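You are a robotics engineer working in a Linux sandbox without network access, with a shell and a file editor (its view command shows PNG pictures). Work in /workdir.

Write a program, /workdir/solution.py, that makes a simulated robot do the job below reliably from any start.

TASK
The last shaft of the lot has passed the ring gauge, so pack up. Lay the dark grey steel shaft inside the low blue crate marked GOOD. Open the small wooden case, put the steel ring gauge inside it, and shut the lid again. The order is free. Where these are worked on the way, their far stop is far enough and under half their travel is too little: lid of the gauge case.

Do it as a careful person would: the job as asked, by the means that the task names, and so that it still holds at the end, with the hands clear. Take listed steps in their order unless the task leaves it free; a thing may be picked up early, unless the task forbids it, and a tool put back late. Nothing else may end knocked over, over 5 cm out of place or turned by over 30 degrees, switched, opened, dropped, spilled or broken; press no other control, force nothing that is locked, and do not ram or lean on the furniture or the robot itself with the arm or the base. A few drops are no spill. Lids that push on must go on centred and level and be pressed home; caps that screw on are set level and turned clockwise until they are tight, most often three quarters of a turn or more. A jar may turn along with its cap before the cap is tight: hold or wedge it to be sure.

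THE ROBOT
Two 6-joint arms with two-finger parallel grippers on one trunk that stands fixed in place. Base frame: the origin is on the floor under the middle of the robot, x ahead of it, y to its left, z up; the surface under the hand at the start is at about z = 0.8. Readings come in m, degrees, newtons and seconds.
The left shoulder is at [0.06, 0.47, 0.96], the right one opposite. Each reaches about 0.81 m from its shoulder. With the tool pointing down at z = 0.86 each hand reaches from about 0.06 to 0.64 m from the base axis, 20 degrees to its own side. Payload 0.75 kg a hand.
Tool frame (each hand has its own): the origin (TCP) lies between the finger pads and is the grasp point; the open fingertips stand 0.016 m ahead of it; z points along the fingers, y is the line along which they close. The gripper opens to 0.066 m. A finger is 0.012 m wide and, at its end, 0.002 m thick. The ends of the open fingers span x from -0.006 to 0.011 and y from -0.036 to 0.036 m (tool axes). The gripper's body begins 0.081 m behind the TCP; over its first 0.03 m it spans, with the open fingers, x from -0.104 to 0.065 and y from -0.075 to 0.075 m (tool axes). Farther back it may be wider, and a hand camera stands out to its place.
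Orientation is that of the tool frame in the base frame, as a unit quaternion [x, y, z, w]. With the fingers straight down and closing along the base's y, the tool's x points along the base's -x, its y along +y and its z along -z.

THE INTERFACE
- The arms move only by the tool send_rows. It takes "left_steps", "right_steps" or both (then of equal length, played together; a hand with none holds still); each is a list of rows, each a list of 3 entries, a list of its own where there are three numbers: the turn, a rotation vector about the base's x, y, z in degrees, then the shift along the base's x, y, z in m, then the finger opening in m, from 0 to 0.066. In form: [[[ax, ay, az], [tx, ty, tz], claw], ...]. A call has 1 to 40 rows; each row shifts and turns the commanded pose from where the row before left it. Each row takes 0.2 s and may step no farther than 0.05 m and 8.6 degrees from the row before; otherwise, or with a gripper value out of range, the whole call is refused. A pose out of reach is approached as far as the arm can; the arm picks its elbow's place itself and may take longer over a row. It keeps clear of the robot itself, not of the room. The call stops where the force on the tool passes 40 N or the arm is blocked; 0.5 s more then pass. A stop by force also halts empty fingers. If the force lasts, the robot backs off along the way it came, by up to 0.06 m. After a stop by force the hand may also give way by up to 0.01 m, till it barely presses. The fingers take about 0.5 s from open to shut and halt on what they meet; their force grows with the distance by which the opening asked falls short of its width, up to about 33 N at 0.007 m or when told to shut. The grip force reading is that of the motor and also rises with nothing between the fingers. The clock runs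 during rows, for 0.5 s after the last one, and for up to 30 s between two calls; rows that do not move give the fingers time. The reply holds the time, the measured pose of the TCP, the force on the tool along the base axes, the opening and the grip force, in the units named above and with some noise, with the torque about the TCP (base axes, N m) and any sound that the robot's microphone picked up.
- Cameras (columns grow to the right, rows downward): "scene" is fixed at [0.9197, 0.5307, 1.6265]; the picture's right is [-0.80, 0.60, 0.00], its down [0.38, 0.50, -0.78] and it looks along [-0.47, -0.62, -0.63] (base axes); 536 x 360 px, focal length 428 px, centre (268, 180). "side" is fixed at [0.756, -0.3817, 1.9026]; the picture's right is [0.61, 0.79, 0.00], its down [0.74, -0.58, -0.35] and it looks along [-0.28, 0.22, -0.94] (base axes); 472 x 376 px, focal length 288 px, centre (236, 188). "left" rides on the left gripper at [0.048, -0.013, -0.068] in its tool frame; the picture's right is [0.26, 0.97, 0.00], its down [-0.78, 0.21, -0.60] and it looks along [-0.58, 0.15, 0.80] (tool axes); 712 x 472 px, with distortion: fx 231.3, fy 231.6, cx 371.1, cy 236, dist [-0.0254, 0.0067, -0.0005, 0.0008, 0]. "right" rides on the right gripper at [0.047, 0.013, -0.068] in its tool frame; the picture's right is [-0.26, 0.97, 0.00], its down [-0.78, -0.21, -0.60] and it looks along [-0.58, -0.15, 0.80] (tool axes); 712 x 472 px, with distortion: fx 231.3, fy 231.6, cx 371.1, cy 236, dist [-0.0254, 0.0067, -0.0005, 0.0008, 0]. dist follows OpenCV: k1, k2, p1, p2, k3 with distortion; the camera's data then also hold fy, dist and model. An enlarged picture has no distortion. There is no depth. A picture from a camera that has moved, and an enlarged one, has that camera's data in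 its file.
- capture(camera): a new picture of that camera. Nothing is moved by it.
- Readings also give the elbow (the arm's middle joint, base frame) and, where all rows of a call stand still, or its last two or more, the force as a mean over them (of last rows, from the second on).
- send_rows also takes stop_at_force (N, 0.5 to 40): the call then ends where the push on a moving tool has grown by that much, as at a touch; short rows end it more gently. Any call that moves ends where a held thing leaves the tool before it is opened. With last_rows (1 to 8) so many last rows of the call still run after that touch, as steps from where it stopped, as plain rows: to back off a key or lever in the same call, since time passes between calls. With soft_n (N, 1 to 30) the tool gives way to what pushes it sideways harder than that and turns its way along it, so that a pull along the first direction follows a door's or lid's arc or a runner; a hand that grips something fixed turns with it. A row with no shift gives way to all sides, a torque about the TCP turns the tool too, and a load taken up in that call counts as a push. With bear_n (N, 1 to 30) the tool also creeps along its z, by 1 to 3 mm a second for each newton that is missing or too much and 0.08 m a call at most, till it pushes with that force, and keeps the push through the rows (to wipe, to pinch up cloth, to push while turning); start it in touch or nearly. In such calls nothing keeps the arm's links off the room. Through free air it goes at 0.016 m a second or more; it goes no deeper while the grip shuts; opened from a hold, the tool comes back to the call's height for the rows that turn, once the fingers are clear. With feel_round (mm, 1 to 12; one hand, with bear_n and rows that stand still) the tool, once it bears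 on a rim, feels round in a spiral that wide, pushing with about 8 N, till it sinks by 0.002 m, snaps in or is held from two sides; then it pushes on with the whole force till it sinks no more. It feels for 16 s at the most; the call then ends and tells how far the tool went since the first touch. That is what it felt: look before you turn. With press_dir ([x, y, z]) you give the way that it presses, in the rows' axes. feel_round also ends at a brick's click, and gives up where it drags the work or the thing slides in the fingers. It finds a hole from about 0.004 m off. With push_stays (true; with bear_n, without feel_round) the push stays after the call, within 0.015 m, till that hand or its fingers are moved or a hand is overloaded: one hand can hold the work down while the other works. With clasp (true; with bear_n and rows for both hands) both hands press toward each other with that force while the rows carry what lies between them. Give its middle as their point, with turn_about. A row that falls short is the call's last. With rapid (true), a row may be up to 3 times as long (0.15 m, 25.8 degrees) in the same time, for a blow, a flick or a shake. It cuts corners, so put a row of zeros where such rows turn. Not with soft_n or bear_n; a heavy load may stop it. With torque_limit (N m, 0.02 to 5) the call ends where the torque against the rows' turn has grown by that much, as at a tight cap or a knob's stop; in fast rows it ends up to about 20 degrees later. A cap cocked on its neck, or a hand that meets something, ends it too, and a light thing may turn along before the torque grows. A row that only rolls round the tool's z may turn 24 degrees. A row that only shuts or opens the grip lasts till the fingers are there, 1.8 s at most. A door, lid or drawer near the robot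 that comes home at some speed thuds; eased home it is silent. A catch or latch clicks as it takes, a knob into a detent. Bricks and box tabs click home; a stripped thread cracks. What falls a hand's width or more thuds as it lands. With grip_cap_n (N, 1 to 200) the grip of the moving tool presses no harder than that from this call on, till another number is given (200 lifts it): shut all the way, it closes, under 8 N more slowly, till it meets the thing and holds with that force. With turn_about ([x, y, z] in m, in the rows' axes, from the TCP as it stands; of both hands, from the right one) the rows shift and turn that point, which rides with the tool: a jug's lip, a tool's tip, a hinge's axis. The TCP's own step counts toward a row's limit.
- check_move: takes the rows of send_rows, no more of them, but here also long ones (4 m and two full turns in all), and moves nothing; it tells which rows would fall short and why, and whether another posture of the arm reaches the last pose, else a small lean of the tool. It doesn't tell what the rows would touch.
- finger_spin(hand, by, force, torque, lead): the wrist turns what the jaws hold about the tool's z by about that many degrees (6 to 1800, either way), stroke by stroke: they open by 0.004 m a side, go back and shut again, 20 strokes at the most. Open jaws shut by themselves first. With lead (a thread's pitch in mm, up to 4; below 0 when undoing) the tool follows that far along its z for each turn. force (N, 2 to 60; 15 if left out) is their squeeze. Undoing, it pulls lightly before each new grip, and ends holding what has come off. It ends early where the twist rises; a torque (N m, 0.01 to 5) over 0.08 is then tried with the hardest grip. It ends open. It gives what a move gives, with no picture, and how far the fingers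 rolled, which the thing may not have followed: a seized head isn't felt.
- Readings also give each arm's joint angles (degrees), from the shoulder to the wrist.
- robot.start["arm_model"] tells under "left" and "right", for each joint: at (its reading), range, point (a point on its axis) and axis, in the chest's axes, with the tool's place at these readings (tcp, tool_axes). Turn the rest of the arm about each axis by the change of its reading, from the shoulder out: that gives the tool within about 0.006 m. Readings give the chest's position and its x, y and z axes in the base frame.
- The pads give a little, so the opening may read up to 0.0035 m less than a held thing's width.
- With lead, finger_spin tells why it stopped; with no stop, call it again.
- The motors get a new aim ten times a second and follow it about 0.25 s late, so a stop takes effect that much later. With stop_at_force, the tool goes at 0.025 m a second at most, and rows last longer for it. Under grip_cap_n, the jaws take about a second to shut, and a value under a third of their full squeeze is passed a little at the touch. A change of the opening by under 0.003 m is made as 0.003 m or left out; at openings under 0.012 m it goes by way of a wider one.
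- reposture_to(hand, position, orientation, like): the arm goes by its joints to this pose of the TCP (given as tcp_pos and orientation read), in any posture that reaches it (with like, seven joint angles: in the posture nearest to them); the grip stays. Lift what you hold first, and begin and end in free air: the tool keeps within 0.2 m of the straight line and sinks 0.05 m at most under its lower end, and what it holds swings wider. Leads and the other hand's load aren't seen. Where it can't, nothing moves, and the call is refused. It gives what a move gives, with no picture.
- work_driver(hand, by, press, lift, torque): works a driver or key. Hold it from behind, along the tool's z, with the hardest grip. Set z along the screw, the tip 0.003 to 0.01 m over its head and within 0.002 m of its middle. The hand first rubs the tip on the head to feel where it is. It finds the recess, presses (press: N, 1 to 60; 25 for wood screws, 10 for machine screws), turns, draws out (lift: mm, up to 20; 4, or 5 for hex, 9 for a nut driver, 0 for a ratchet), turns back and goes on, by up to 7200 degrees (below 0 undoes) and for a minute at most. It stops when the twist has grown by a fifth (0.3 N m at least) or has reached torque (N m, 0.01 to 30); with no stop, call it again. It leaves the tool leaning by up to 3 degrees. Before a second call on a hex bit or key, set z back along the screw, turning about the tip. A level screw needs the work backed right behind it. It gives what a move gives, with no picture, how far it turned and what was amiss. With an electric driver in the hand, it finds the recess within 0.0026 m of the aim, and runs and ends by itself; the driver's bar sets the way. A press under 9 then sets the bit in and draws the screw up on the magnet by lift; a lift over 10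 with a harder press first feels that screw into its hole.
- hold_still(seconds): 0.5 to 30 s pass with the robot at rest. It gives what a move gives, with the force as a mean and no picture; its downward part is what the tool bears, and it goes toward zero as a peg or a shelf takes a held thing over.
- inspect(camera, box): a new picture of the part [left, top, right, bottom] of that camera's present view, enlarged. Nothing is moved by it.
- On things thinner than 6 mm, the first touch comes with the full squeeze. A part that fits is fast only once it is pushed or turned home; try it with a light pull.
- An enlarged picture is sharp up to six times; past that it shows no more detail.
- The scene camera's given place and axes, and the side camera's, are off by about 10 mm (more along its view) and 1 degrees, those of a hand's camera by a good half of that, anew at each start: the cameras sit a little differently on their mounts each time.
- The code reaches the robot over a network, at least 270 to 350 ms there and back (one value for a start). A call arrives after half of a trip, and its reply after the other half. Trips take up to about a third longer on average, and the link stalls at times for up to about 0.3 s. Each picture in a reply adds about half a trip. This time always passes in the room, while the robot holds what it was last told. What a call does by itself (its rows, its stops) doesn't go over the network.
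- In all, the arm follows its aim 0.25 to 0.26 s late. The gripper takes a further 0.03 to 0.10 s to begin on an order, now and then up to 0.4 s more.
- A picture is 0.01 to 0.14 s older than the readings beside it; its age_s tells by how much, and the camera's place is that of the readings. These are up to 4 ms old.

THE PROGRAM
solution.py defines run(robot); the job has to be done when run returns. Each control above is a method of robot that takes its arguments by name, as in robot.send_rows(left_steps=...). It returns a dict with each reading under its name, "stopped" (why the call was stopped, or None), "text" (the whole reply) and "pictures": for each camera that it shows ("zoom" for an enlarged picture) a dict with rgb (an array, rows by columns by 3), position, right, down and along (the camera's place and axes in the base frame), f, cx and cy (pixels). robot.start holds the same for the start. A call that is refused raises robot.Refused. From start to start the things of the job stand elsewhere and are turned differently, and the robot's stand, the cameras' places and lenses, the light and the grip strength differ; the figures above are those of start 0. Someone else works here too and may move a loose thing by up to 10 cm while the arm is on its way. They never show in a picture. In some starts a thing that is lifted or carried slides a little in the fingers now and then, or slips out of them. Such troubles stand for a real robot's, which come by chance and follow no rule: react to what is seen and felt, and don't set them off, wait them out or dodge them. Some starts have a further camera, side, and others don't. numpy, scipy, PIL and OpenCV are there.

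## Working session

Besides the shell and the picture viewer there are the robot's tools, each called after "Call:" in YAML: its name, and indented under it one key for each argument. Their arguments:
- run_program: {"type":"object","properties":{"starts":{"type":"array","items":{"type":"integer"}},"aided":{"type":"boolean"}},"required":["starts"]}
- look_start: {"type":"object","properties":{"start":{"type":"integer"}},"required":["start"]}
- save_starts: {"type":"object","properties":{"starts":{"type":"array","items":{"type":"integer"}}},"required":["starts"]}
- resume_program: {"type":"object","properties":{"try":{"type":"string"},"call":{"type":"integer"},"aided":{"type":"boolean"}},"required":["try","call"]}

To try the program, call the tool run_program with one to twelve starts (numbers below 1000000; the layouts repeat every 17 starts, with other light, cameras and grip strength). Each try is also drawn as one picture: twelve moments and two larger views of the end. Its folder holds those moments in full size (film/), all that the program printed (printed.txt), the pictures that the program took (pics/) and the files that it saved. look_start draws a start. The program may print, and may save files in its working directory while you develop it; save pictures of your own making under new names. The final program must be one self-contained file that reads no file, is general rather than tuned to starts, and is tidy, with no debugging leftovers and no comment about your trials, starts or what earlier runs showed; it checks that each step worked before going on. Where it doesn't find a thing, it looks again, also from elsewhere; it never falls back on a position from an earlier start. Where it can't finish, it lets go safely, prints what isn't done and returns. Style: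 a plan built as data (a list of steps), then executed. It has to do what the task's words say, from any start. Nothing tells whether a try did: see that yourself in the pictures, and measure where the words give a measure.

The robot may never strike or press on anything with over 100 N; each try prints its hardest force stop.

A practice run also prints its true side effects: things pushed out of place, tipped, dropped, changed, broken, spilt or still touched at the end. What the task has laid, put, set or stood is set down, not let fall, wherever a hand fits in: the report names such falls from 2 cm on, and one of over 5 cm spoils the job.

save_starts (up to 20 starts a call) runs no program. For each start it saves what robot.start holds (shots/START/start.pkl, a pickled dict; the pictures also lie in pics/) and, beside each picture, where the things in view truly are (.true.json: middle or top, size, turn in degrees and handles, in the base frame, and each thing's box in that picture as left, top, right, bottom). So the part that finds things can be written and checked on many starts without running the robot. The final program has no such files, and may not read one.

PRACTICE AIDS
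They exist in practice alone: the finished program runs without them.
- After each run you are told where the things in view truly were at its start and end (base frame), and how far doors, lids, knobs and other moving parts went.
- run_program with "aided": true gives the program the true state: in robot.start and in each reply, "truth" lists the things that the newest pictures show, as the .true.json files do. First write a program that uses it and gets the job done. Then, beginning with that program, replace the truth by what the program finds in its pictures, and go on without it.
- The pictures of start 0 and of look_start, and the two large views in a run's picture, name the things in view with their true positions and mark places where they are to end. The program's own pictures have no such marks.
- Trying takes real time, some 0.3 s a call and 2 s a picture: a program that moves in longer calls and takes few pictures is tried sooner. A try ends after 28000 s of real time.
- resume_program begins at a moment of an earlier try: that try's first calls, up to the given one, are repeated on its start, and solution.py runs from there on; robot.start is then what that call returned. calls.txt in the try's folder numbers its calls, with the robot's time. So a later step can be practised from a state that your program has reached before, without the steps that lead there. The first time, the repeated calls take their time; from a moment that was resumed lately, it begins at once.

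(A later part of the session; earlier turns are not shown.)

```bash
cd /workdir; cat dev/p/5_job.py | head -420
```

```text
# ---------------------------------------------------------------- what is known of the bench

BENCH_SOLID = (np.eye(4), (-1, -2, 0), (2, 2, BENCH - 0.006))


class Scene:
    """Where the things are, as far as the cameras have shown."""

    def __init__(self):
        self.belief, self.seen = Belief(), set()

    def __contains__(self, thing):
        return thing in self.belief

    def __getitem__(self, thing):
        """A thing's state; None stands for the bench."""
        return np.zeros(4) if thing is None else self.belief[thing]

    def expect(self, thing, state, belief=None):
        """Note roughly where a thing is."""
        sigmas = (0.03, 0.03, 1e-3 if thing is RING else 0.2, 0.15 if state[3] > 3 * DEG else 1e-3)
        (belief or self.belief).renew(thing, state, sigmas)

    def holder_at(self, spot):
        for holder, (half_size, _) in INSIDES.items():
            if holder in self and (np.abs(local(stance(self[holder]), np.r_[spot[:2], 0])[:2]) < half_size).all():
                return holder
        return None

    def level(self, thing, spot):
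        """The height of what a thing at this spot lies on."""
        holder = self.holder_at(spot) if thing in (SHAFT, RING) else None
        return BENCH + (INSIDES[holder][1] if holder else 0)

    def obstacles(self, without=None, lid=None):
        boxes = [BENCH_SOLID]
        for thing in THINGS:
            if thing in self and thing is not without:
                solids = thing.solids(self[thing][3] if lid is None else lid)
                boxes += [(stance(self[thing]) @ pose, low, high) for pose, low, high in solids]
        return boxes

    def measure(self, arm, view, thing, guess=None):
        """Fit a thing's outline in a hand's view: where it is believed to be, or else near a guess.

        Returns the share of the outline that fits, and the belief that follows from the fit."""
        def corners(values):
            return [placed(stance(values[15:19], level), part) for part in thing.parts(values[18])]

        def outline(values):
            return silhouette(corners(values), (arm.hand(values) @ arm.mount)[:3, 3])

        def project(values, weights):
            return view.pixels(weights @ np.vstack(corners(values)), arm.hand(values) @ arm.mount)

        belief, keys = self.belief.copy(), (*arm.errors, thing, "bias")
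        belief.loosen(arm.errors[0], DRIFT)
        if guess is not None:
            self.expect(thing, guess, belief)
            if (arm, thing) in self.seen:   # either the thing has moved or the arm's estimate is off
                belief.loosen(arm.errors[0], 6 * DRIFT)
        level = self.level(thing, belief[thing])
        distance = np.linalg.norm(np.vstack(corners(belief.marginal(keys[:3])[0])) - view.camera[:3, 3], axis=1).min()
        sigma = max(0.4, thing.slack * view.lens["f"] / distance)
        belief.renew(arm.errors[1], 0, POSTURE_ERROR)
        belief.renew("bias", 0, [sigma])
        values, covariance, share = fit_outline(
            view, view.contrast(thing.colour), outline, project, belief.marginal(keys), sigma)
        belief.absorb(keys, values, covariance)
        if thing is CASE:
            camera = arm.hand(values) @ arm.mount
            share *= view.explained(thing.colour, [view.pixels(part, camera) for part in corners(values)])
        self.report = dict(outline=project(values, outline(values)[0]))  #DEV
        return share, belief

    def lids(self, thing, in_doubt):
        """The angles at which a thing's lid may stand."""
        known = self[thing][3] if thing in self else LID_SHUT
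        others = (LID_SHUT, LID_OPEN) if thing is CASE and in_doubt else ()
        return [known] + [lid for lid in others if abs(lid - known) > 10 * DEG]

    def guesses(self, view, thing, spot, in_doubt):
        """The states from which to fit a thing that is sought round a spot."""
        if thing in self:
            yield self[thing]
        for lid in self.lids(thing, in_doubt):
            score, state = search(view, thing, (spot[:2] - 0.15, spot[:2] + 0.15), self.level(thing, spot), lid)
            if thing in self:
                state[2] = self[thing][2] + wrapped(state[2] - self[thing][2], np.pi)
            if score > 0.3:
                yield from [state, state + (0, 0, np.pi, 0)] if thing is CASE else [state]

    def look(self, arm, thing, spot, in_doubt=False):
        """Seek a thing round a spot with a hand's camera and measure it; tells whether it is there."""
        view = arm.view()
        share, belief = self.measure(arm, view, thing) if (arm, thing) in self.seen else (0.0, None)
        if share < 0.85:
            fits = [self.measure(arm, view, thing, guess) for guess in self.guesses(view, thing, spot, in_doubt)]
            share, belief = max([(share + 0.05, belief)] + fits, key=lambda fit: fit[0])
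        if share < 0.65:
            return False
        self.belief.adopt(belief)
        self.seen.add((arm, thing))
        return True

    def survey(self, views, thing):
        """The states in which the fixed cameras see a thing, the likeliest first."""
        hits = [search(view, thing, thing.area, BENCH, lid) for view in views for lid in self.lids(thing, thing in self)]
        return [state for score, state in sorted(hits, key=lambda hit: -hit[0]) if score > 0.35]


# ---------------------------------------------------------------- choosing the hand's aims

@dataclass(frozen=True)
class Hold:
    width: tuple    # the least and the greatest opening that tell that the thing is held
    gape: float     # the opening on the way to it
    release: float  # the opening that lets it go


HOLDS = {SHAFT: Hold((0.005, 0.013), 0.044, 0.024),
         RING: Hold((0.026, 0.035), 0.056, 0.044),
         CASE: Hold((0.024, 0.031), OPEN, 0.055)}
GRASP_HEIGHT = 0.005                        # the middle of the shaft and of the ring
PINCH = np.array([0.056, 0.0, 0.023])       # where the fingers pinch the tab, in the lid's frame
PITCHES = np.radians([0, 10, -10, 15, 20, -20, 25, 30, 35])
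RELAY_COST = 3.0


def choose(arm, options, opening, obstacles, extra=0.0):
    """The cost and the number of the best option; each is a list of aims that the hand has to take."""
    points = gripper_points(opening)
    wanted = 0.003 - 0.25 * np.maximum(points[:, 2], -0.1)
    costs, best = arm.strain(options).max(1) + extra, (np.inf, 0)
    for k in np.argsort(costs)[:500]:
        if costs[k] >= best[0]:
            break
        room = (clearance(carried(options[k], points), obstacles) / wanted).min()
        if room > 0.2:
            best = min(best, (costs[k] + 10 * max(1 - room, 0) ** 2, k))
    return best


def choose_approach(scene, arm, thing, state, aims, extra, opening):
    """The cost and the best of some aims in a frame, for a hand that takes or leaves a thing there."""
    aims = backed(aims, -GRASP_HEIGHT)
    there = aims_on(state, aims)
    options = np.stack([there, backed(there, 0.03), lifted(there, 0.06)], 1)
    cost, k = choose(arm, options, opening, scene.obstacles(without=thing), extra)
    return cost, aims[k]


def choose_grasp(scene, arm, thing, pitch):
    """The cost of taking the shaft or the ring at this pitch, and the aim in its frame."""
    height = scene.level(thing, scene[thing]) - BENCH + GRASP_HEIGHT
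    yaws = (0, np.pi) if thing is SHAFT else np.arange(0, 360, 10) * DEG
    aims = grid([0], [0], [height], yaws, np.arange(-15, 16, 5) * DEG, [pitch])
    return choose_approach(scene, arm, thing, scene[thing], aims, (aims[:, 4] / (5 * DEG)) ** 2, HOLDS[thing].gape)


def choose_berth(scene, arm, thing, holder, pitch):
    """The cost of leaving a thing in a holder, and the aim in the holder's frame.

    With no holder, it is left on the bench between the arms."""
    if holder is CRATE:
        aims = grid(np.arange(-0.1, 0.02, 0.01), np.arange(-0.08, 0.081, 0.01), [CRATE_FLOOR + GRASP_HEIGHT],
                    np.arange(-70, 71, 5) * DEG, np.arange(-30, 31, 10) * DEG, [pitch])
        ends = np.abs(aims[:, :2]) + SHAFT_LENGTH / 2 * np.abs([np.cos(aims[:, 3]), np.sin(aims[:, 3])]).T
        spare = (np.subtract(CRATE_INNER, (0.03, 0)) - ends).min(1)     # other shafts lie along an end wall
        aims, spare = aims[spare > 0.015], spare[spare > 0.015]
        extra = 3 * ramp(spare, 0.04, 0.015) ** 2 + (aims[:, 4] / (25 * DEG)) ** 2
    elif holder is CASE:
        aims = grid((0.002, 0.008), (-0.02, 0, 0.02), [CASE_FLOOR + GRASP_HEIGHT], np.arange(0, 360, 15) * DEG,
                    np.radians([-10, 0, 10]), pitch + np.radians([-10, 0, 10]))
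        extra = (aims[:, 1] / 0.04) ** 2 + (np.hypot(aims[:, 4], aims[:, 5] - pitch) / (10 * DEG)) ** 2
    else:
        aims = grid(np.arange(0.33, 0.46, 0.025), np.arange(-0.2, 0.201, 0.025), [GRASP_HEIGHT],
                    np.arange(0, 360, 30) * DEG, [0], [0])
        covered = carried(lifted(aims, BENCH), box_edges(*thing.solids(0)[0][1:], spacing=0.03))
        room = clearance(covered, scene.obstacles(without=thing)[1:]).min(1)
        away = np.linalg.norm(aims[:, :2] - arm.shoulder[:2] * (1, -1), axis=1)
        extra = 10 * ramp(room, 0.07, 0.02) + 4 * ramp(away, 0.45, 0.65) + 10 * ramp(covered[..., 0].min(1), 0.3, 0.27)
        aims[:, 5] = pitch
    return choose_approach(scene, arm, thing, scene[holder], aims, extra, HOLDS[thing].release)


def choose_route(scene, arms, thing, holder):
    """Which arm takes the thing, at what pitch, and whether to the holder or only to the other arm."""
    berths = {(arm, pitch): choose_berth(scene, arm, thing, holder, pitch)[0] for arm in arms for pitch in PITCHES}
    routes = []
    for (arm, pitch), berth in berths.items():
        grasp = choose_grasp(scene, arm, thing, pitch)[0]
        onward = RELAY_COST + min(cost for (other, _), cost in berths.items() if other is not arm)
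        routes.append((grasp + berth, arm, pitch, holder))
        if grasp + onward < grasp + berth:
            routes.append((grasp + onward + choose_berth(scene, arm, thing, None, pitch)[0], arm, pitch, None))
    cost, *route = min(routes, key=lambda route: route[0])
    print("route %.1f" % cost, route[0].side, round(route[1] / DEG), route[2] and route[2].name)  #DEV
    if cost == np.inf:
        raise Trouble(f"the {thing.name} is out of reach")
    return route


def choose_swing(scene, arms, goal):
    """The arm that swings the lid to an angle, and its aims in the case's frame.

    The fingers close on the tab's sides, so that the tab turns between them as on a pivot. Where
    the lid stands steep they bear down on it a little, lest the light case be dragged along."""
    angles = np.linspace(scene[CASE][3], goal, 9)
    arc = np.array([np.r_[placed(swing(angle), PINCH), 0, 0, 0] for angle in angles])
    arc[1:, 2] -= 0.004 * ramp(angles[1:], 45 * DEG, 75 * DEG)
    turns = grid([0], [0], [0], (0, np.pi), np.arange(-10, 11, 5) * DEG, np.arange(-30, 31, 5) * DEG)
    paths = backed(arc + turns[:, None], -0.006)
    options = aims_on(scene[CASE], np.concatenate([paths[:, ::4], backed(paths[:, ::8], 0.03)], 1))
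    obstacles, extra = scene.obstacles(lid=LID_SHUT), (turns[:, 4] / (5 * DEG)) ** 2
    cost, k, arm = min(((*choose(arm, options, HOLDS[CASE].release, obstacles, extra), arm) for arm in arms),
                       key=lambda plan: plan[0])
    print("swing %.1f" % cost, arm.side, np.degrees(turns[k, 3:]))  #DEV
    if cost == np.inf:
        raise Trouble("the lid is out of reach")
    return arm, paths[k]


def choose_outlook(scene, arm, thing, state):
    """An aim from which the hand's camera sees a thing in this state, if there is one."""
    azimuth = np.arctan2(*(state[:2] - arm.shoulder[:2])[::-1])
    turns = grid(state[:1], state[1:2], [BENCH], azimuth + np.radians([0, -30, 30, -60, 60]), [0], np.arange(0, 60, 4) * DEG)
    steps = grid(thing.sight + np.array([0, 0.04]), (-0.02, 0.01, 0.04, 0.07, 0.14, 0.2))
    aims = np.vstack([backed(turns, *step) for step in steps])
    eyes, level = carried(aims, [arm.mount[:3, 3]]), scene.level(thing, state)
    target = np.r_[state[:2], level + thing.height]
    sight_lines = target + np.linspace(0.15, 1, 20)[:, None] * (eyes - target)
    extra = (8 * ramp(clearance(sight_lines, scene.obstacles(without=thing)).min(1), 0.02, 0)
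             + 8 * arm.unseen(aims, placed(stance(state, level), np.vstack(thing.parts(state[3]))))
             + 20 * np.linalg.norm(eyes[:, 0] - target, axis=1))
    cost, k = choose(arm, aims[:, None], OPEN, scene.obstacles(without=arm.load), extra)
    return aims[k] if cost < np.inf else None


# ---------------------------------------------------------------- the job

class Job:
    def __init__(self, robot):
        self.robot, self.scene = robot, Scene()
        self.arms = [Arm(robot, side, self.scene.belief) for side in ("left", "right")]
        self.destination = None     # of the thing that is being carried

    # -------- moving

    def cross(self, arm, goal, within):
        """Go up, across and down, as low as clears everything."""
        start, obstacles = arm.aim(), self.scene.obstacles(without=arm.load)
        points = np.vstack([gripper_points(arm.claw)] + ([arm.load_points] if arm.load else []))
        for height in max(start[2], goal[2]) + np.arange(0, 0.25, 0.015):
            above = [lifted(aim, height - aim[2]) for aim in (start, goal)]
            if clearance(carried(arm.way(*above), points), obstacles).min() > 0.022:
                break
        arm.move(*above, goal, within=within)

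    def park(self, arm):
        if not arm.parked:
            self.cross(arm, np.array([0.33, 0.9 * arm.shoulder[1], BENCH + 0.2, 0, 0, arm.pitch if arm.load else 0]), 0.03)
            arm.parked = True

    def travel(self, arm, goal, within=0.006):
        for other in self.arms:
            if other is not arm:
                self.park(other)
        self.cross(arm, goal, within)

    def lower(self, arm, aim, level, past):
        """Go down gently to where the fingertips should touch a surface, and a little past it."""
        aim = lifted(aim, max(level - carried(aim, gripper_points(arm.opening))[:, 2].min(), 0))
        arm.move(lifted(aim, 0.014), within=(0.004, 0.004, 0.012))
        for _ in range(3):
            stopped = arm.follow([lifted(aim, -past)], stop_at_force=15)
            if arm.aim()[2] < aim[2] + (0.007 if stopped else 0.003):
                return
        if arm.aim()[2] > aim[2] + 0.007:
            raise Trouble(f"the {arm.side} hand did not get down")

    # -------- seeing

    def fixed_views(self):
        for arm in self.arms:
            self.park(arm)
        pictures = [self.robot.capture(camera=name)["pictures"][name]
                    for name in ("scene", "side") if name in self.robot.start["pictures"]]
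        return [View(picture, camera_pose(picture)) for picture in pictures]

    def spots(self, thing):
        """Where to seek a thing: where it was, where the fixed cameras see it, then all over."""
        if thing in self.scene:
            yield self.scene[thing]
        yield from self.scene.survey(self.fixed_views(), thing)[:2]
        yield from grid(*(np.arange(low + 0.16, high, 0.2) for low, high in zip(*thing.area)), [0], [LID_SHUT])

    def find(self, thing, arm=None):
        for spot in self.spots(thing):
            looker = arm or min(self.arms, key=lambda arm: np.linalg.norm(arm.shoulder[:2] - spot[:2]))
            outlook = choose_outlook(self.scene, looker, thing, spot)
            if outlook is not None:
                self.travel(looker, outlook, 0.02)
                if not looker.load and looker.claw < OPEN:
                    looker.grip(OPEN)
                if self.scene.look(looker, thing, spot, in_doubt=True):
                    return
        raise Missing(f"the {thing.name} was not found")

    def close_in(self, arm, thing, stations):
        """Go from aim to aim in a thing's frame, and measure the thing anew at each."""
        for k, station in enumerate(stations):
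            state = self.scene[thing]
            if k == 0:
                self.travel(arm, aims_on(state, station))
            else:
                arm.move(aims_on(state, station))
            if not self.scene.look(arm, thing, state):
                self.scene.seen.discard((arm, thing))
                raise Trouble(f"the {thing.name} is not where it was")
            moved = difference(stance(self.scene[thing]), stance(state))
            if np.linalg.norm(moved[:3]) > 0.025 or abs(moved[5]) > 12 * DEG:
                self.scene.seen.discard((arm, thing))
                raise Trouble(f"the {thing.name} has been moved")

    # -------- handling

    def pick(self, arm, thing, pitch):
        cost, aim = choose_grasp(self.scene, arm, thing, pitch)
        print("grasp %.1f" % cost, np.degrees(aim[3:]))  #DEV
        if cost == np.inf:
            raise Trouble(f"the {thing.name} is out of reach")
        arm.grip(HOLDS[thing].gape)
        self.close_in(arm, thing, [backed(aim, 0.05), backed(aim, 0.02)])
        state = self.scene[thing]
        level = self.scene.level(thing, state)
        self.lower(arm, aims_on(state, aim), level, 0.0)
        arm.grip(0)
        if not HOLDS[thing].width[0] < arm.opening < HOLDS[thing].width[1]:
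            raise Trouble(f"the fingers missed the {thing.name}")
        arm.load, arm.pitch = thing, pitch
        arm.load_points = local(arm.hand(), placed(stance(state, level), box_edges(*thing.solids(0)[0][1:])))
        arm.move(lifted(arm.aim(), 0.03), within=0.02)

    def put(self, arm, holder):
        thing = arm.load
        if holder and (arm, holder) not in self.scene.seen:
            self.find(holder, arm)
        cost, aim = choose_berth(self.scene, arm, thing, holder, arm.pitch)
        print("berth %.1f" % cost, aim[:3] * 1000, np.degrees(aim[3:]))  #DEV
        if cost == np.inf:
            raise Trouble(f"there is no place within reach for the {thing.name}")
        if holder:
            self.close_in(arm, holder, [lifted(aim, 0.045) if holder is CASE else aim + (-0.16, 0, 0.1, 0, 0, 0)])
        there = aims_on(self.scene[holder], aim)
        self.travel(arm, lifted(there, 0.03), 0.015)
        self.lower(arm, there, self.scene.level(thing, there), 0.002)
        self.let_go(arm)

    def let_go(self, arm):
        """Open the fingers, note where their load is, and draw the hand back."""
        thing, arm.load = arm.load, None
        if thing:
            self.scene.expect(thing, np.r_[arm.aim()[[0, 1, 3]], 0])
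        arm.grip(HOLDS[thing].release if thing else max(arm.claw, min(arm.opening + 0.02, OPEN)))
        arm.move(backed(arm.aim(), 0.02), lifted(backed(arm.aim(), 0.02), 0.03), within=0.02)

    # -------- the steps and their checks

    def get_ready(self):
        for arm in self.arms:
            self.park(arm)
            arm.calibrate()
        views = self.fixed_views()
        for thing in THINGS:
            for state in self.scene.survey(views, thing)[:1]:
                self.scene.expect(thing, state)
        self.find(CRATE)

    def is_ready(self):
        return any(thing is CRATE for _, thing in self.scene.seen)

    def transfer(self, thing, holder):
        arm = next((arm for arm in self.arms if arm.load is thing), None)
        if arm is None:
            arm, pitch, self.destination = choose_route(self.scene, self.arms, thing, holder)
            for part in (self.destination, thing):
                if part and (arm, part) not in self.scene.seen:
                    self.find(part, arm)
            if STAND in self.scene and np.linalg.norm(self.scene[STAND][:2] - self.scene[thing][:2]) < 0.22:
                self.scene.look(arm, STAND, self.scene[STAND])
            self.pick(arm, thing, pitch)
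        self.put(arm, self.destination)

    def is_inside(self, thing, holder):
        if any(arm.load is thing for arm in self.arms):
            return False
        self.find(thing)
        return self.scene.holder_at(self.scene[thing]) is holder

    def swing_lid(self, goal):
        arm, path = choose_swing(self.scene, self.arms, max(goal, 2 * DEG))
        if (arm, CASE) not in self.scene.seen:
            self.find(CASE, arm)
        arm.grip(HOLDS[CASE].gape)
        self.close_in(arm, CASE, [backed(path[0], 0.05), backed(path[0], 0.02)])
        state = self.scene[CASE]
        arm.move(aims_on(state, path[0]), within=0.0015)
        arm.grip(0, force=5)
        for angle, aim in zip(np.linspace(state[3], goal, len(path))[1:], aims_on(state, path[1:])):
            if not HOLDS[CASE].width[0] < arm.opening < HOLDS[CASE].width[1] or arm.follow([aim]):
                break
            self.scene.expect(CASE, np.r_[state[:3], angle])
        arm.grip(HOLDS[CASE].release)
        arm.move(backed(arm.aim(), 0.04), within=0.02)

    def lid_is(self, goal):
        self.find(CASE)
        return abs(self.scene[CASE][3] - goal) < (3 if goal == LID_SHUT else 12) * DEG
```

```bash
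cd /workdir; sed -n 420,490p dev/p/5_job.py; cat dev/p/4_arm.py; cat dev/tail.py
```

```text
    def withdraw(self):
        for arm in self.arms:
            self.park(arm)

    def hands_are_clear(self):
        return all(arm.parked for arm in self.arms)

    # -------- trouble

    def recover(self, give_up=False):
        """Get each hand that is at work into free air; giving up, it first sets its load down."""
        for arm in self.arms:
            holding = arm.load and arm.opening > HOLDS[arm.load].width[0]
            if holding and give_up:
                self.put(arm, None)
            elif holding:
                arm.move(lifted(arm.aim(), 0.02), within=0.02)
            elif arm.load or not arm.parked:
                self.let_go(arm)


@dataclass(frozen=True)
class Step:
    words: str
    act: Callable           # does it
    is_done: Callable       # looks whether it is done
    arguments: tuple = ()
    needs: str = None       # the step without which it makes no sense


PLAN = [
    Step("look over the bench", Job.get_ready, Job.is_ready),
    Step("lay the shaft in the crate", Job.transfer, Job.is_inside, (SHAFT, CRATE), needs="look over the bench"),
    Step("open the case", Job.swing_lid, Job.lid_is, (LID_OPEN,)),
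    Step("put the ring gauge in the case", Job.transfer, Job.is_inside, (RING, CASE), needs="open the case"),
    Step("shut the case", Job.swing_lid, Job.lid_is, (LID_SHUT,), needs="open the case"),
    Step("draw the hands back", Job.withdraw, Job.hands_are_clear),
]
TRIES = 7


def execute(job, step):
    """Work at a step till it is seen to be done; tells whether it is."""
    troubles = (Trouble, job.robot.Refused)
    for tries_left in range(TRIES, -1, -1):
        try:
            if step.is_done(job, *step.arguments):
                return True
            if tries_left:
                step.act(job, *step.arguments)
        except troubles as trouble:
            print(f"{step.words}: {trouble}")
            with suppress(*troubles):
                job.recover()
            if isinstance(trouble, Missing):
                break
    with suppress(*troubles):
        job.recover(give_up=True)
    return False


def run(robot):
    job, undone = Job(robot), []
    for step in PLAN:
        print("STEP", step.words)  #DEV
        if step.needs in undone or not execute(job, step):
            undone.append(step.words)
    print("Not done: " + "; ".join(undone) if undone else "All is packed up.")
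# ---------------------------------------------------------------- the estimate

class Belief:
    """One Gaussian estimate over several groups of values."""

    def __init__(self):
        self.slots, self.mean, self.covariance = {}, np.zeros(0), np.zeros((0, 0))

    def __contains__(self, key):
        return key in self.slots

    def __getitem__(self, key):
        return self.mean[self.slots[key]]

    def copy(self):
        other = Belief()
        other.slots, other.mean, other.covariance = dict(self.slots), self.mean.copy(), self.covariance.copy()
        return other

    def adopt(self, other):
        self.slots, self.mean, self.covariance = other.slots, other.mean, other.covariance

    def renew(self, key, mean, sigmas):
        """Replace all that was known of one group."""
        if key not in self.slots:
            self.slots[key] = len(self.mean) + np.arange(len(sigmas))
            self.mean, self.covariance = (np.pad(old, (0, len(sigmas))) for old in (self.mean, self.covariance))
        slot = self.slots[key]
        self.mean[slot] = mean
        self.covariance[slot] = self.covariance[:, slot] = 0
        self.covariance[slot, slot] = np.square(sigmas)

    def loosen(self, key, sigmas):
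        self.covariance[self.slots[key], self.slots[key]] += np.square(sigmas)

    def marginal(self, keys):
        slot = np.concatenate([self.slots[key] for key in keys])
        return self.mean[slot], self.covariance[np.ix_(slot, slot)]

    def absorb(self, keys, mean, covariance):
        """Take over a better estimate of some groups, and what follows from it for the others."""
        slot = np.concatenate([self.slots[key] for key in keys])
        old_mean, old_covariance = self.marginal(keys)
        gain = np.linalg.solve(old_covariance, self.covariance[slot]).T
        self.mean = self.mean + gain @ (mean - old_mean)
        self.covariance = self.covariance + gain @ (covariance - old_covariance) @ gain.T


# ---------------------------------------------------------------- the arms
# An aim is a hand's (x, y, z, yaw, roll, pitch). With no angles the fingers point down and close
# along y; pitch leans them ahead, about the line along which they close.

OPEN = 0.066
DOWN = np.diag([-1.0, 1.0, -1.0])
WRIST = 0.216           # from the fingertips back to the wrist's centre
REACH = 0.588           # from the shoulder to the wrist's centre, with a little to spare
TWIST = 160 * DEG       # how far the hand can turn from the arm's plane
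PLAY = np.radians([[-0.2, -2.0, -0.65, -0.1, -0.2, -0.3],   # by so much a command leads its joint, going
                   [0.2, 0.0, 0.2, 0.1, 0.2, 0.3]])         # one way and the other
STEADY_ERROR = [2 * DEG] * 6 + [0.003] * 3                  # of the joints' readings and the arm's base
DRIFT = np.array([0.08 * DEG] * 6 + [0.0003] * 3)           # how these may change from look to look
POSTURE_ERROR = [0.0012] * 3 + [0.4 * DEG] * 3              # what these leave of the hand's error
GRIPPER = np.vstack([box_edges(low, high) for low, high in (
    ((-0.042, -0.076, -0.116), (0.028, 0.076, -0.090)),     # rail
    ((0.028, -0.025, -0.116), (0.064, 0.025, -0.088)),      # hand camera
    ((-0.118, -0.027, -0.155), (-0.050, 0.027, -0.113)),    # bracket
    ((-0.035, -0.035, -0.250), (0.035, 0.035, -0.116)))])   # wrist


def gripper_points(opening):
    """Points on the gripper's surface, in the hand's frame."""
    depth, ahead, outer, side = grid(np.arange(0, 0.09, 0.008), (0, 1), (0, 1), (-1, 1)).T
    x = np.where(ahead, np.maximum(-0.0055 - 0.38 * depth, -0.032), np.minimum(0.0055 + 0.28 * depth, 0.025))
    y = side * (opening / 2 + outer * np.minimum(0.002 + 0.43 * depth, 0.026))
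    return np.vstack([GRIPPER, np.c_[x, y, -depth]])


def turn_at(aims):
    angles = np.reshape(aims, (-1, 6))[:, 3:] * (1, 1, -1)
    return (Rotation.from_euler("ZXY", angles).as_matrix() @ DOWN).reshape(np.shape(aims)[:-1] + (3, 3))


def carried(aims, points):
    """Where points of the hand's frame lie at each aim."""
    return np.asarray(points) @ np.swapaxes(turn_at(aims), -1, -2) + np.asarray(aims)[..., None, :3]


def backed(aims, distance, aside=0.0):
    """The aims drawn back along the fingers, and aside toward the hand's camera."""
    return np.concatenate([carried(aims, [(aside, 0, -distance)])[..., 0, :], aims[..., 3:]], -1)


def lifted(aims, height):
    return aims + np.array([0, 0, height, 0, 0, 0])


def aims_on(state, aims):
    """Aims given in a thing's frame, in the base frame."""
    aims = np.asarray(aims, float)
    return np.concatenate([placed(stance(state), aims[..., :3]), aims[..., 3:] + (state[2], 0, 0)], -1)


class Arm:
    """One arm: where its hand truly is, and how to get it somewhere."""

    def __init__(self, robot, side, belief):
        self.robot, self.side, self.belief = robot, side, belief
        model = robot.start["arm_model"][side]
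        chest = frame(robot.start["chest position"], np.transpose(robot.start["chest axes"]))
        self.turning = np.any(model["axis"], axis=1)
        self.axes = np.array(model["axis"])[self.turning] @ chest[:3, :3].T
        self.pivots = placed(chest, model["point"])[self.turning]
        self.zero = np.radians(model["at"])[self.turning]
        self.home = chest @ frame(model["tcp"], Rotation.from_matrix(np.transpose(model["tool_axes"])).as_matrix()) @ TIPS
        self.shoulder = self.pivots[1]
        self.errors = ((side, "steady"), (side, "posture"))
        belief.renew(self.errors[0], 0, STEADY_ERROR)
        belief.renew(self.errors[1], 0, POSTURE_ERROR)
        self.read(robot.start)
        self.lead = PLAY.mean(0)
        self.claw, self.parked = OPEN, False
        self.load = self.load_points = self.pitch = None    # what it holds, where, and how it took it
        self.stated_mount = self.mount = self.field = None

    def forward(self, joints):
        """The hand's pose at these joint angles, and how it changes with each."""
        motion, lines = np.eye(4), []
        for axis, pivot, angle in zip(self.axes, self.pivots, joints - self.zero):
            lines.append((motion[:3, :3] @ axis, placed(motion, pivot)))
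            turn = cv2.Rodrigues(axis * angle)[0]
            motion = motion @ frame(pivot - turn @ pivot, turn)
        pose, (axes, pivots) = motion @ self.home, np.swapaxes(lines, 0, 1)
        return pose, np.vstack([np.cross(axes, pose[:3, 3] - pivots).T, axes.T])

    def inverse(self, goal, joints):
        for _ in range(5):
            pose, slopes = self.forward(joints)
            joints = joints + np.linalg.solve(slopes.T @ slopes + 1e-5 * np.eye(6), slopes.T @ difference(goal, pose))
        return joints

    def read(self, reply):
        tool = frame(reply[self.side + "_tcp_pos"], Rotation.from_quat(reply[self.side + "_orientation"]).as_matrix())
        self.joints = self.inverse(tool @ TIPS, np.radians(reply[self.side + "_joint angles"])[self.turning])
        self.opening = reply[self.side + "_opening"]

    def hand(self, errors=None):
        """The hand's true pose, given the errors of the readings."""
        errors = self.belief.marginal(self.errors)[0] if errors is None else errors
        return shifted(self.forward(self.joints + errors[:6])[0], errors[9:15] + np.r_[errors[6:9], 0, 0, 0])

    def joints_for(self, aim, near):
        errors = self.belief.marginal(self.errors)[0]
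        goal = shifted(frame(aim[:3], turn_at(aim)), -errors[9:15] - np.r_[errors[6:9], 0, 0, 0])
        return self.inverse(goal, near + errors[:6]) - errors[:6]

    def aim(self):
        hand = self.hand()
        return np.r_[hand[:3, 3], Rotation.from_matrix(hand[:3, :3] @ DOWN).as_euler("ZXY") * (1, 1, -1)]

    def posture(self, aims):
        """For each aim, the wrist's place from the shoulder, and the hand's turn from the arm's plane."""
        wrist = backed(aims, WRIST)[..., :3] - self.shoulder
        return wrist, wrapped(aims[..., 3] - np.arctan2(wrist[..., 1], wrist[..., 0]))

    def strain(self, aims):
        """How awkward each aim is for this arm; infinite where it is out of reach."""
        wrist, twist = self.posture(aims)
        stretch = np.linalg.norm(wrist, axis=-1)
        cost = (np.hypot(aims[..., 4], aims[..., 5]) / (25 * DEG)) ** 2 + 3 * ramp(stretch, 0.54, REACH) ** 2
        return np.where((stretch < REACH) & (np.abs(twist) < TWIST), cost + 0.3 * (twist / TWIST) ** 2, np.inf)

    def way(self, *corners):
        """Short steps along straight lines from aim to aim, drawn in where they are out of reach."""
        corners = np.array(corners)
        wrist, twist = self.posture(corners)
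        corners[:, 3] = np.arctan2(wrist[:, 1], wrist[:, 0]) + twist
        steps = []
        for start, end in zip(corners, corners[1:]):
            count = max(np.linalg.norm((end - start)[:3]) / 0.02, np.linalg.norm((end - start)[3:]) / (5 * DEG))
            steps.extend(np.linspace(start, end, int(count) + 2)[1:])
        steps = np.array(steps)
        wrist = self.posture(steps)[0]
        allowed = np.sqrt(np.maximum((REACH + 0.004) ** 2 - wrist[:, 2] ** 2, 0))
        steps[:, :2] -= wrist[:, :2] * np.maximum(1 - allowed / np.linalg.norm(wrist[:, :2], axis=1), 0)[:, None]
        return steps

    def tool(self, joints):
        return self.forward(joints)[0] @ np.linalg.inv(TIPS)

    def rows_between(self, start, end):
        """The rows that change the commanded pose as much as the tool's between two postures."""
        change = difference(self.tool(end), self.tool(start))
        count = int(max(np.linalg.norm(change[:3]) / 0.045, np.linalg.norm(change[3:]) / (8 * DEG))) + 1
        return [[np.degrees(change[3:] / count).tolist(), (change[:3] / count).tolist(), self.claw]] * count

    def send(self, rows, **options):
        """Send rows and a last one that stands still; returns why the robot stopped, if it did."""
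        rows = rows + [[[0, 0, 0], [0, 0, 0], self.claw]]
        for first in range(0, len(rows), 40):
            reply = self.robot.send_rows(**{self.side + "_steps": rows[first:first + 40]}, **options)
            self.read(reply)
            if reply["stopped"]:
                self.lead = np.zeros(6)
                return reply["stopped"]
        return None

    def follow(self, aims, **options):
        """Move through aims, leading each joint by its play; returns why the robot stopped, if it did."""
        joints, rows = self.joints, []
        for aim in self.way(self.aim(), *aims):
            ahead = self.joints_for(aim, joints)
            lead = np.clip(self.lead + 15 * (ahead - joints), *PLAY)
            rows += self.rows_between(joints + self.lead, ahead + lead)
            joints, self.lead = ahead, lead
        self.parked = False
        stopped = self.send(rows, **options)
        if self.load and self.opening < 0.004:
            raise Trouble(f"the {self.load.name} slipped out of the fingers")
        return stopped

    def move(self, *aims, within=0.006):
        """Move through aims, and go on till the fingertips are near enough to the last one."""
        for _ in range(3):
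            stopped = self.follow(aims)
            if stopped:
                raise Trouble(f"the {self.side} arm was stopped: {stopped}")
            aims = self.way(aims[-1], aims[-1])
            if np.linalg.norm((self.aim()[:3] - aims[-1, :3]) / within) < 1:
                break

    def grip(self, opening, force=200):
        """Take all strain off the joints, then set the fingers."""
        rows = self.rows_between(self.joints + self.lead, self.joints + PLAY.mean(0))
        self.lead, self.claw = PLAY.mean(0), opening
        self.send(rows, grip_cap_n=force)

    def calibrate(self):
        """Find how the camera truly sits on the hand; returns how well the fingers fit."""
        picture = self.robot.capture(camera=self.side)["pictures"][self.side]
        self.stated_mount = np.linalg.inv(self.forward(self.joints)[0]) @ camera_pose(picture)
        self.mount, share = fit_mount(View(picture, self.stated_mount), self.stated_mount, self.opening)
        self.field = View(picture, self.mount)
        self.field.hide_fingers(np.eye(4), OPEN)
        return share

    def unseen(self, aims, points):
        """For each aim, the share of some points that are out of the picture or behind the fingers."""
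        in_hand = (points - aims[:, None, :3]) @ turn_at(aims)
        clear = cv2.erode(np.pad(self.field.clear[1:-1, 1:-1], 1), np.ones((41, 41), np.uint8))
        return 1 - sample(clear, self.field.pixels(in_hand)).mean(1)

    def view(self):
        picture = self.robot.capture(camera=self.side)["pictures"][self.side]
        self.joints = self.inverse(camera_pose(picture) @ np.linalg.inv(self.stated_mount), self.joints)
        view = View(picture, self.hand() @ self.mount)
        view.hide_fingers(self.hand(), self.opening)
        if self.load:
            points = self.load_points[local(self.mount, self.load_points)[:, 2] > 0.01]
            view.hide(view.pixels(points, self.mount))
        return view




# ================= development only
import sys, pickle, os, traceback, time
np.set_printoptions(precision=1, suppress=True, linewidth=200)
TRUTH = {}; REC = None
NAMES = {"shaft": "dark steel shaft", "ring gauge": "10 mm GO ring gauge", "case": "wooden gauge case", "crate": "crate for good shafts"}
class Rec:
    def __init__(s, r):
        s.r, s.start, s.Refused, s.log, s.n, s.last = r, r.start, r.Refused, [], 0, r.start
        s.note(r.start)
    def note(s, rep):
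        done = set()
        for t in rep.get("truth", []):
            old = TRUTH.setdefault(t["name"], {})
            if t["name"] in NAMES.values() and t["name"] not in done:
                done.add(t["name"]); b = np.array(t.get("centre") or t.get("top")); n = t["name"][-10:]
                side = next((k for k in ("left", "right") if k + "_tcp_pos" in rep and rep[k + "_opening"] < 0.033 and rep[k + "_grasp_force"] > 15 and "c" not in t["name"] and np.linalg.norm(b - rep[k + "_tcp_pos"]) < 0.06), None)
                if side:
                    rel = Rotation.from_quat(rep[side + "_orientation"]).inv().apply(b - rep[side + "_tcp_pos"]) * 1000
                    if old.get("rel") is None or np.linalg.norm(rel - old["rel"]) > 3: print("   INHAND", n, rel, "at", b * 1000, t.get("foot_top_z"), "t", rep.get("time_s")); old["rel"] = rel
                    old["pos"] = b
                elif "time_s" in rep:
                    if old.get("pos") is not None and np.linalg.norm((b - old["pos"])[:2 if "crate" in t["name"] else 3]) > 0.004: print("   MOVED", n, old["pos"] * 1000, "->", b * 1000, "yaw", old.get("yaw"), t.get("yaw"), "t", rep.get("time_s")); old["pos"] = b
                    old.setdefault("pos", b); old["rel"] = None
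            old.update(t)
    def __getattr__(s, name):
        def call(**kw):
            rep = getattr(s.r, name)(**kw); s.note(rep); s.log.append((name, kw, rep))
            if name != "capture":
                s.last = rep
                for l in rep["text"].split("\n"):
                    if "short" in l or "sound" in l: print("   !", l[:200])
            else: s.n += 1
            return rep
        return call
_follow, _measure, _grip, _run, _search, _cal, _send = Arm.follow, Scene.measure, Arm.grip, run, search, Arm.calibrate, Arm.send
def fa(a): return "[%.0f %.0f %.0f | %.0f %.0f %.0f]" % (*(a[:3] * 1000), *np.degrees(a[3:]))
def follow(s, aims, **kw):
    try: return _follow(s, aims, **kw)
    finally:
        e = s.aim() - aims[-1]; e[3:] = wrapped(e[3:]); L = REC.last
        print("  t%.0f" % L["time_s"], "c%d" % len(REC.log), s.side[0], "->", fa(aims[-1]), "e", e[:3] * 1000, "F", np.round(L[s.side + "_contact_force"]).astype(int), "op %.1f" % (s.opening * 1000), "G" if kw else "", "STOP " + L["stopped"][:90] if L["stopped"] else "")
def grip(s, *a, **kw):
    r = _grip(s, *a, **kw); L = REC.last
    print("  grip", s.side[0], a, "op %.1f" % (s.opening * 1000), "gf", L[s.side + "_grasp_force"], "F", np.round(L[s.side + "_contact_force"]).astype(int), fa(s.aim()), "STOP " + L["stopped"][:90] if L["stopped"] else ""); return r
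def calibrate(s):
    r = _cal(s); print("  mount", s.side, r); return r
def search(view, thing, *a, **kw):
    r = _search(view, thing, *a, **kw); print("  search", thing.name, "%.2f" % r[0], np.round(r[1][:2] * 1000), "%.0f %.0f" % tuple(np.degrees(r[1][2:4]))); return r
def describe(b, thing):
    out = "at %s yaw %.1f" % (b[:2] * 1000, np.degrees(b[2])) + (" lid %.1f" % np.degrees(b[3]) if thing is CASE else "")
    t = TRUTH.get(NAMES.get(thing.name))
    if t:
        out += " off %s" % ((b[:2] - (t.get("centre") or t["top"])[:2]) * 1000)
        if thing is not RING: out += " %.1f" % np.degrees(wrapped(b[2] - np.radians(t["yaw"] - (0 if thing is SHAFT else 90)), 2 * np.pi if thing is CASE else np.pi))
        if thing is CASE: out += " truelid %s" % TRUTH.get("lid of the gauge case", {}).get("now")
    return out
COUNT = {}
def measure(s, arm, view, thing, guess=None, *a, **kw):
    r = _measure(s, arm, view, thing, guess, *a, **kw); o = s.report["outline"]; n = REC.n
    COUNT[n] = k = COUNT.get(n, 0) + 1
    im = cv2.resize(view.lens["rgb"][..., ::-1], None, fx=2, fy=2, interpolation=cv2.INTER_CUBIC)
    for u, v in o: cv2.circle(im, (int(round(2 * u + .5)), int(round(2 * v + .5))), 2, (255, 0, 255), -1)
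    os.makedirs("ov", exist_ok=True); cv2.imwrite("ov/%02d_%d_%s.jpg" % (n, k, thing.name[:4]), im, [1, 80])
    print("M#%d_%d" % (n, k), arm.side[0], thing.name[:5], "stay" if guess is None else "free", "%.2f" % r[0], describe(r[1][thing], thing), "dz %.1f" % (1000 * (arm.hand(r[1].marginal(arm.errors)[0])[2, 3] - arm.hand()[2, 3])))
    return r
Arm.follow, Scene.measure, Arm.grip, Arm.calibrate = follow, measure, grip, calibrate
def run(robot):
    global REC
    class Tee:
        def __init__(s): s.f, s.o = open("out.txt", "w"), sys.stdout
        def write(s, x):
            s.f.write(x)
            if x.startswith(tuple(p.words + ":" for p in PLAN) + ("Not done",)): s.o.write(x + "\n")
        def flush(s): s.f.flush()
    sys.stdout = t = Tee(); REC = Rec(robot); t0 = time.process_time()
    try: _run(REC)
    except Exception: print(traceback.format_exc()); t.o.write("EXCEPTION\n")
    finally:
        print("cpu %.0f" % (time.process_time() - t0)); t.flush(); sys.stdout = t.o; pickle.dump((robot.start, REC.log), open("log.pkl", "wb"))
```

```bash
cd /workdir; cat dev/p/3_view.py; cat dev/s.sh dev/l.sh dev/build.sh; ls runs/015_start10 runs/015_start10/film
```

```text
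# ---------------------------------------------------------------- pictures
# A hand's frame is the tool frame moved to the middle of the fingertips.

TIPS = frame((0.003, 0.0, 0.016))


def finger_outline(opening, side, length=0.02):
    """The corners of a fingertip's outline as its hand's camera sees it, in the hand's frame."""
    half, end = opening / 2, -0.003
    corners = np.array([[0.005 + 0.198 * length, half + 0.002 + 0.436 * length, end - length],
                        [0.005, half + 0.002, end], [0.005, half, end], [-0.005, half, end],
                        [-0.005 - 0.358 * length, half + 0.098 * length, end - length]])
    return corners * (1, side, 1)


def sample(image, pixels, outside=0.0):
    return map_coordinates(image, [pixels[..., 1], pixels[..., 0]], order=1, cval=outside)


def ramp(value, zero, one):
    return np.clip((value - zero) / (one - zero), 0, 1)


def camera_pose(picture):
    axes = np.array([picture["right"], picture["down"], picture["along"]]).T
    return frame(picture["position"], Rotation.from_matrix(axes).as_matrix())


class View:
    """A picture and the pose of its camera."""

    def __init__(self, picture, camera):
        self.lens, self.camera = picture, camera
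        self.rgb = cv2.GaussianBlur(picture["rgb"].astype(np.float32), (0, 0), 0.6)
        self.clear = np.ones(self.rgb.shape[:2], np.float32)

    def pixels(self, points, camera=None):
        x, y, z = np.moveaxis(local(self.camera if camera is None else camera, points), -1, 0)
        x, y = (np.where(z > 1e-3, np.clip(v / np.maximum(z, 1e-3), -3, 3), 3) for v in (x, y))
        k1, k2, p1, p2, k3 = self.lens.get("dist", np.zeros(5))
        r = x * x + y * y
        scale = 1 + r * (k1 + r * (k2 + r * k3))
        u = x * scale + 2 * p1 * x * y + p2 * (r + 2 * x * x)
        v = y * scale + p1 * (r + 2 * y * y) + 2 * p2 * x * y
        return np.stack([u * self.lens["f"] + self.lens["cx"] - 0.5,
                         v * self.lens.get("fy", self.lens["f"]) + self.lens["cy"] - 0.5], -1)

    def hide(self, outline):
        """Take no notice of a convex patch of the picture."""
        hull = cv2.convexHull(outline.round().astype(np.int32))
        cv2.fillPoly(self.clear, [hull], 0)
        cv2.polylines(self.clear, [hull], True, 0, 9)

    def hide_fingers(self, hand, opening):
        for side in (-1, 1):
            outline = self.pixels(placed(hand, finger_outline(opening, side)))
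            outline[0] += 30 * (outline[0] - outline[1])
            outline[4] += 30 * (outline[4] - outline[3])
            self.hide(outline)

    def evidence(self, colour):
        """For each pixel, from 0 to 1, how well it has this kind of colour."""
        red, green, blue = np.moveaxis(self.rgb, -1, 0)
        greenness = (green - red) / (np.maximum(green, red) + 10)
        on_bench = (greenness > 0.15) & (green > blue + 3)
        bench = np.median(greenness[on_bench]) if on_bench.mean() > 0.02 else 0.4
        is_blue = ramp(blue - red, 42, 75) * ramp(blue - green, -20, -4)
        is_wood = (ramp(-greenness, 0.03, 0.12) * ramp((green - blue) / (green + 10), 0.02, 0.12)
                   * ramp(green / (red + 1), 0.3, 0.42) * ramp(blue / (green + 1), 0.15, 0.3))
        pale = ramp(greenness / bench, 0.8, 0.45) * ramp(greenness, -0.25, -0.12) * (1 - is_wood)
        return {"blue": is_blue, "wood": is_wood, "steel": pale, "grey": pale * (1 - is_blue)}[colour]

    def contrast(self, colour):
        """A picture that is darker on a thing of this colour than around it."""
        if colour == "blue":
            return -60 * self.evidence(colour)
        greenness = self.rgb[..., 1] - self.rgb[..., 0]
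        return greenness if colour == "wood" else np.abs(greenness)

    def explained(self, colour, patches):
        """How much of a colour in and around some convex patches of the picture lies in them."""
        outside = np.ones(self.clear.shape, np.uint8)
        for patch in patches:
            cv2.fillPoly(outside, [cv2.convexHull(patch.round().astype(np.int32))], 0)
        away, weight = cv2.distanceTransform(outside, cv2.DIST_L2, 3), self.evidence(colour) * self.clear
        return weight[away < 4].sum() / (weight[away < 80].sum() + 1)

    def from_above(self, image, xs, ys, height, unknown):
        """The image as it falls on a grid of places at one height."""
        pixels = self.pixels(grid(xs, ys, [height]))
        seen = sample(self.clear, pixels)
        values = seen * sample(image, pixels) + (1 - seen) * unknown
        return values.reshape(len(xs), len(ys)).astype(np.float32)


def search(view, thing, area, level=BENCH, lid=LID_SHUT):
    """How well the thing matches the picture at best within an area, and in which state."""
    cell, evidence, (inside, beside) = thing.cell, view.evidence(thing.colour), thing.marks(lid)
    pad = int(np.linalg.norm(np.vstack([inside, *beside])[:, :2], axis=1).max() / cell) + 2
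    counts = [int((high - low) / cell) + 1 for low, high in zip(*area)]
    xs, ys = (low + cell * np.arange(-pad, count + pad) for low, count in zip(area[0], counts))
    layers = {}

    def mean_at(points, yaw):
        total = np.zeros(counts, np.float32)
        for x, y, height in placed(frame(turn=(0, 0, yaw)), points):
            height = round(height, 3)
            if height not in layers:
                layers[height] = view.from_above(evidence, xs, ys, level + height, 0.35)
            i, j = pad + round(x / cell), pad + round(y / cell)
            total += layers[height][i:i + counts[0], j:j + counts[1]]
        return total / len(points)

    best = (-1.0, None)
    for yaw in thing.yaws:
        around = [np.minimum(mean_at(group, yaw), mean_at(group + thing.height * UP, yaw)) for group in beside]
        scores = mean_at(inside, yaw) - (np.max(around, 0) + np.mean(around, 0)) / 2
        scores = cv2.GaussianBlur(scores, (0, 0), 0.6)
        i, j = np.unravel_index(np.argmax(scores), counts)
        if scores[i, j] > best[0]:
            best = (float(scores[i, j]), np.array([xs[pad + i], ys[pad + j], yaw, lid]))
    return best


def silhouette(parts, eye):
    """Points on the outline of convex parts seen from above: for each point, a point a little
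    farther along and one inside its part, all as weights of the parts' corners."""
    flat = [((part - eye)[:, :2] / np.maximum(eye[2] - part[:, 2:], 1e-3)).astype(np.float32) for part in parts]
    hulls = [cv2.convexHull(part, returnPoints=False)[:, 0] for part in flat]
    firsts = np.cumsum([0] + [len(part) for part in parts])
    corner = np.eye(firsts[-1])
    rows = []
    for k, (hull, first) in enumerate(zip(hulls, firsts)):
        others = [flat[other][hulls[other]] for other in range(len(parts)) if other != k]
        middle = corner[first:firsts[k + 1]].mean(0)
        for a, b in zip(hull, np.roll(hull, 1)):
            count = int(np.linalg.norm(flat[k][a] - flat[k][b]) / 0.02) + 1
            for share in (np.arange(min(count, 60)) + 0.5) / min(count, 60):
                spot = tuple(map(float, flat[k][a] + share * (flat[k][b] - flat[k][a])))
                if all(cv2.pointPolygonTest(other, spot, True) < -0.004 for other in others):
                    along = corner[first + b] - corner[first + a]
                    point = corner[first + a] + share * along
                    rows.append((point, point + 0.02 * along, point + 0.02 * (middle - point)))
    return np.swapaxes(rows, 0, 1)


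def find_edges(view, contrast, pixels, width):
    """The strongest rise of contrast across an outline, near each of its points.

    Returns the edges' places, the outward normals, which points are in view and which of
    those have an edge."""
    spots, ahead, inner = pixels
    normals = (ahead - spots)[:, ::-1] * (1, -1)
    normals *= (np.sign(((spots - inner) * normals).sum(1)) / (np.linalg.norm(normals, axis=1) + 1e-9))[:, None]
    steps = np.arange(-width - 2, width + 2.1, 0.5)
    line = spots[:, None] + steps[:, None] * normals[:, None]
    clear = sample(view.clear, line) > 0.99
    rise = 2 * gaussian_filter1d(sample(contrast, line), 2.0, axis=1, order=1, mode="nearest")
    rise *= cv2.erode(clear.astype(np.uint8), np.ones((1, 7), np.uint8))
    peak = 4 + np.argmax((rise * np.exp(-0.5 * (steps / width) ** 2))[:, 4:-4], axis=1)
    before, top, after = (rise[np.arange(len(peak)), peak + k] for k in (-1, 0, 1))
    offset = steps[peak] + np.clip(0.25 * (before - after) / np.minimum(before - 2 * top + after, -1e-6), -0.5, 0.5)
    in_view = clear[:, np.abs(steps) <= 2].all(1)
    return spots + offset[:, None] * normals, normals, in_view, in_view & (top > 2.5)


def slopes_of(function, values):
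    here = function(values)
    return np.stack([(function(values + 1e-5 * unit) - here) / 1e-5 for unit in np.eye(len(values))], -1)


def robust_fit(misses, values, prior, sigma):
    """Least squares with a Gaussian prior (mean, covariance), discounting large misses.

    Returns the values and their covariance."""
    mean, firmness = prior[0], np.linalg.inv(prior[1])
    for _ in range(3):
        miss, slopes = misses(values), slopes_of(misses, values)
        share = min(1.0, 25 / len(miss))    # neighbouring edge points err alike
        weights = share / sigma ** 2 / (1 + (miss / (2 * sigma)) ** 2) ** 2
        curvature = slopes.T @ (weights[:, None] * slopes) + firmness
        values = values - np.linalg.solve(curvature, slopes.T @ (weights * miss) + firmness @ (values - mean))
    return values, np.linalg.inv(curvature)


def fit_outline(view, contrast, outline, project, prior, sigma, widest=20):
    """Pull a modelled outline onto the picture's edges, searching less widely each round.

    outline(values) gives weights as silhouette does, project(values, weights) their pixels;
    the last value is how much wider than modelled the thing appears. Returns the values, their
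    covariance, and the share of the visible outline that lies on edges."""
    values, points = prior[0], outline(prior[0])[0]
    slopes = slopes_of(lambda trial: project(trial, points), values)
    doubt = np.sqrt(np.median(((slopes @ prior[1]) * slopes).sum((1, 2))))
    for width in np.geomspace(np.clip(2 * doubt, 4, widest), max(2, 1.5 * sigma), 6).round():
        weights = outline(values)
        edges, normals, in_view, found = find_edges(view, contrast, project(values, weights), width)
        if found.sum() < 12:
            return *prior, 0.0

        def misses(trial, points=weights[0][found], edges=edges[found], normals=normals[found]):
            return ((project(trial, points) - edges) * normals).sum(1) + trial[-1]

        values, covariance = robust_fit(misses, values, prior, max(sigma, width / 3))
    return values, covariance, (np.abs(misses(values)) < 1 + sigma).sum() / in_view.sum()


def fit_mount(view, nominal, opening):
    """Where a hand's camera truly sits in the hand's frame, from the fingertips that it shows."""
    rows = []
    for side in (-1, 1):
        corners = finger_outline(opening, side)
        for a, b, count in ((0, 1, 14), (2, 3, 8), (3, 4, 14)):
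            along = corners[b] - corners[a]
            for point in corners[a] + np.linspace(0.1, 0.9, count)[:, None] * along:
                rows.append((point, point + 0.02 * along, point + 0.02 * (corners.mean(0) - point)))
    points, brightness = np.swapaxes(rows, 0, 1), view.rgb.max(2)
    normals = find_edges(view, brightness, view.pixels(points, nominal), 2)[1]
    shifts = grid(*[np.arange(-0.016, 0.0161, 0.001)] * 2, np.arange(-0.016, 0.0161, 0.002))
    spots = view.pixels(points[0] - shifts[:, None], nominal)
    rises = sample(brightness, spots + 3 * normals) - sample(brightness, spots - 3 * normals)
    shift = shifts[np.argmax(np.clip(rises, -40, 40).sum(1))]
    prior = (np.r_[shift, np.zeros(4)], np.diag(np.square([0.005] * 3 + [0.4 * DEG] * 3 + [0.2])))
    values, _, share = fit_outline(
        view, brightness, lambda _: points,
        lambda trial, spots: view.pixels(spots, shifted(nominal, trial[:6])), prior, 0.3, widest=5)
    return shifted(nominal, values[:6]), share


# s.sh rundirs : key lines of the logs
for d in "$@"; do echo "== $d"; grep -E "^(STEP|route|swing|berth|grasp|cpu|Not|All|Trace|[a-z ]+: )|MOVED|STOP|!|Error" $d/out.txt | grep -v "force on the tool changed" | cut -c1-170 | sed 's/  */ /g; s/^STEP /\n/' | tr '\n' '|' | sed 's/||/\n/g'; echo; done
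# l.sh rundir from to : the log, compact
sed -n "${2:-1},${3:-9999}p" $1/out.txt | cut -c1-170 | sed 's/  */ /g; s/\[ /[/g'
cd /workdir
if [ "$1" = final ]; then cat dev/p/[0-9]_*.py | grep -v '#DEV' > solution.py; else cat dev/p/[0-9]_*.py dev/tail.py > solution.py; fi
python3 -m py_compile solution.py && wc -l solution.py
runs/015_start10:
calls.txt
film
film.png
log.pkl
out.txt
ov
pics
printed.txt
solution.py

runs/015_start10/film:
00_0s.png
01_26s.png
02_51s.png
03_73s.png
04_95s.png
05_123s.png
06_152s.png
07_194s.png
08_233s.png
09_296s.png
10_352s.png
11_425s.png
```

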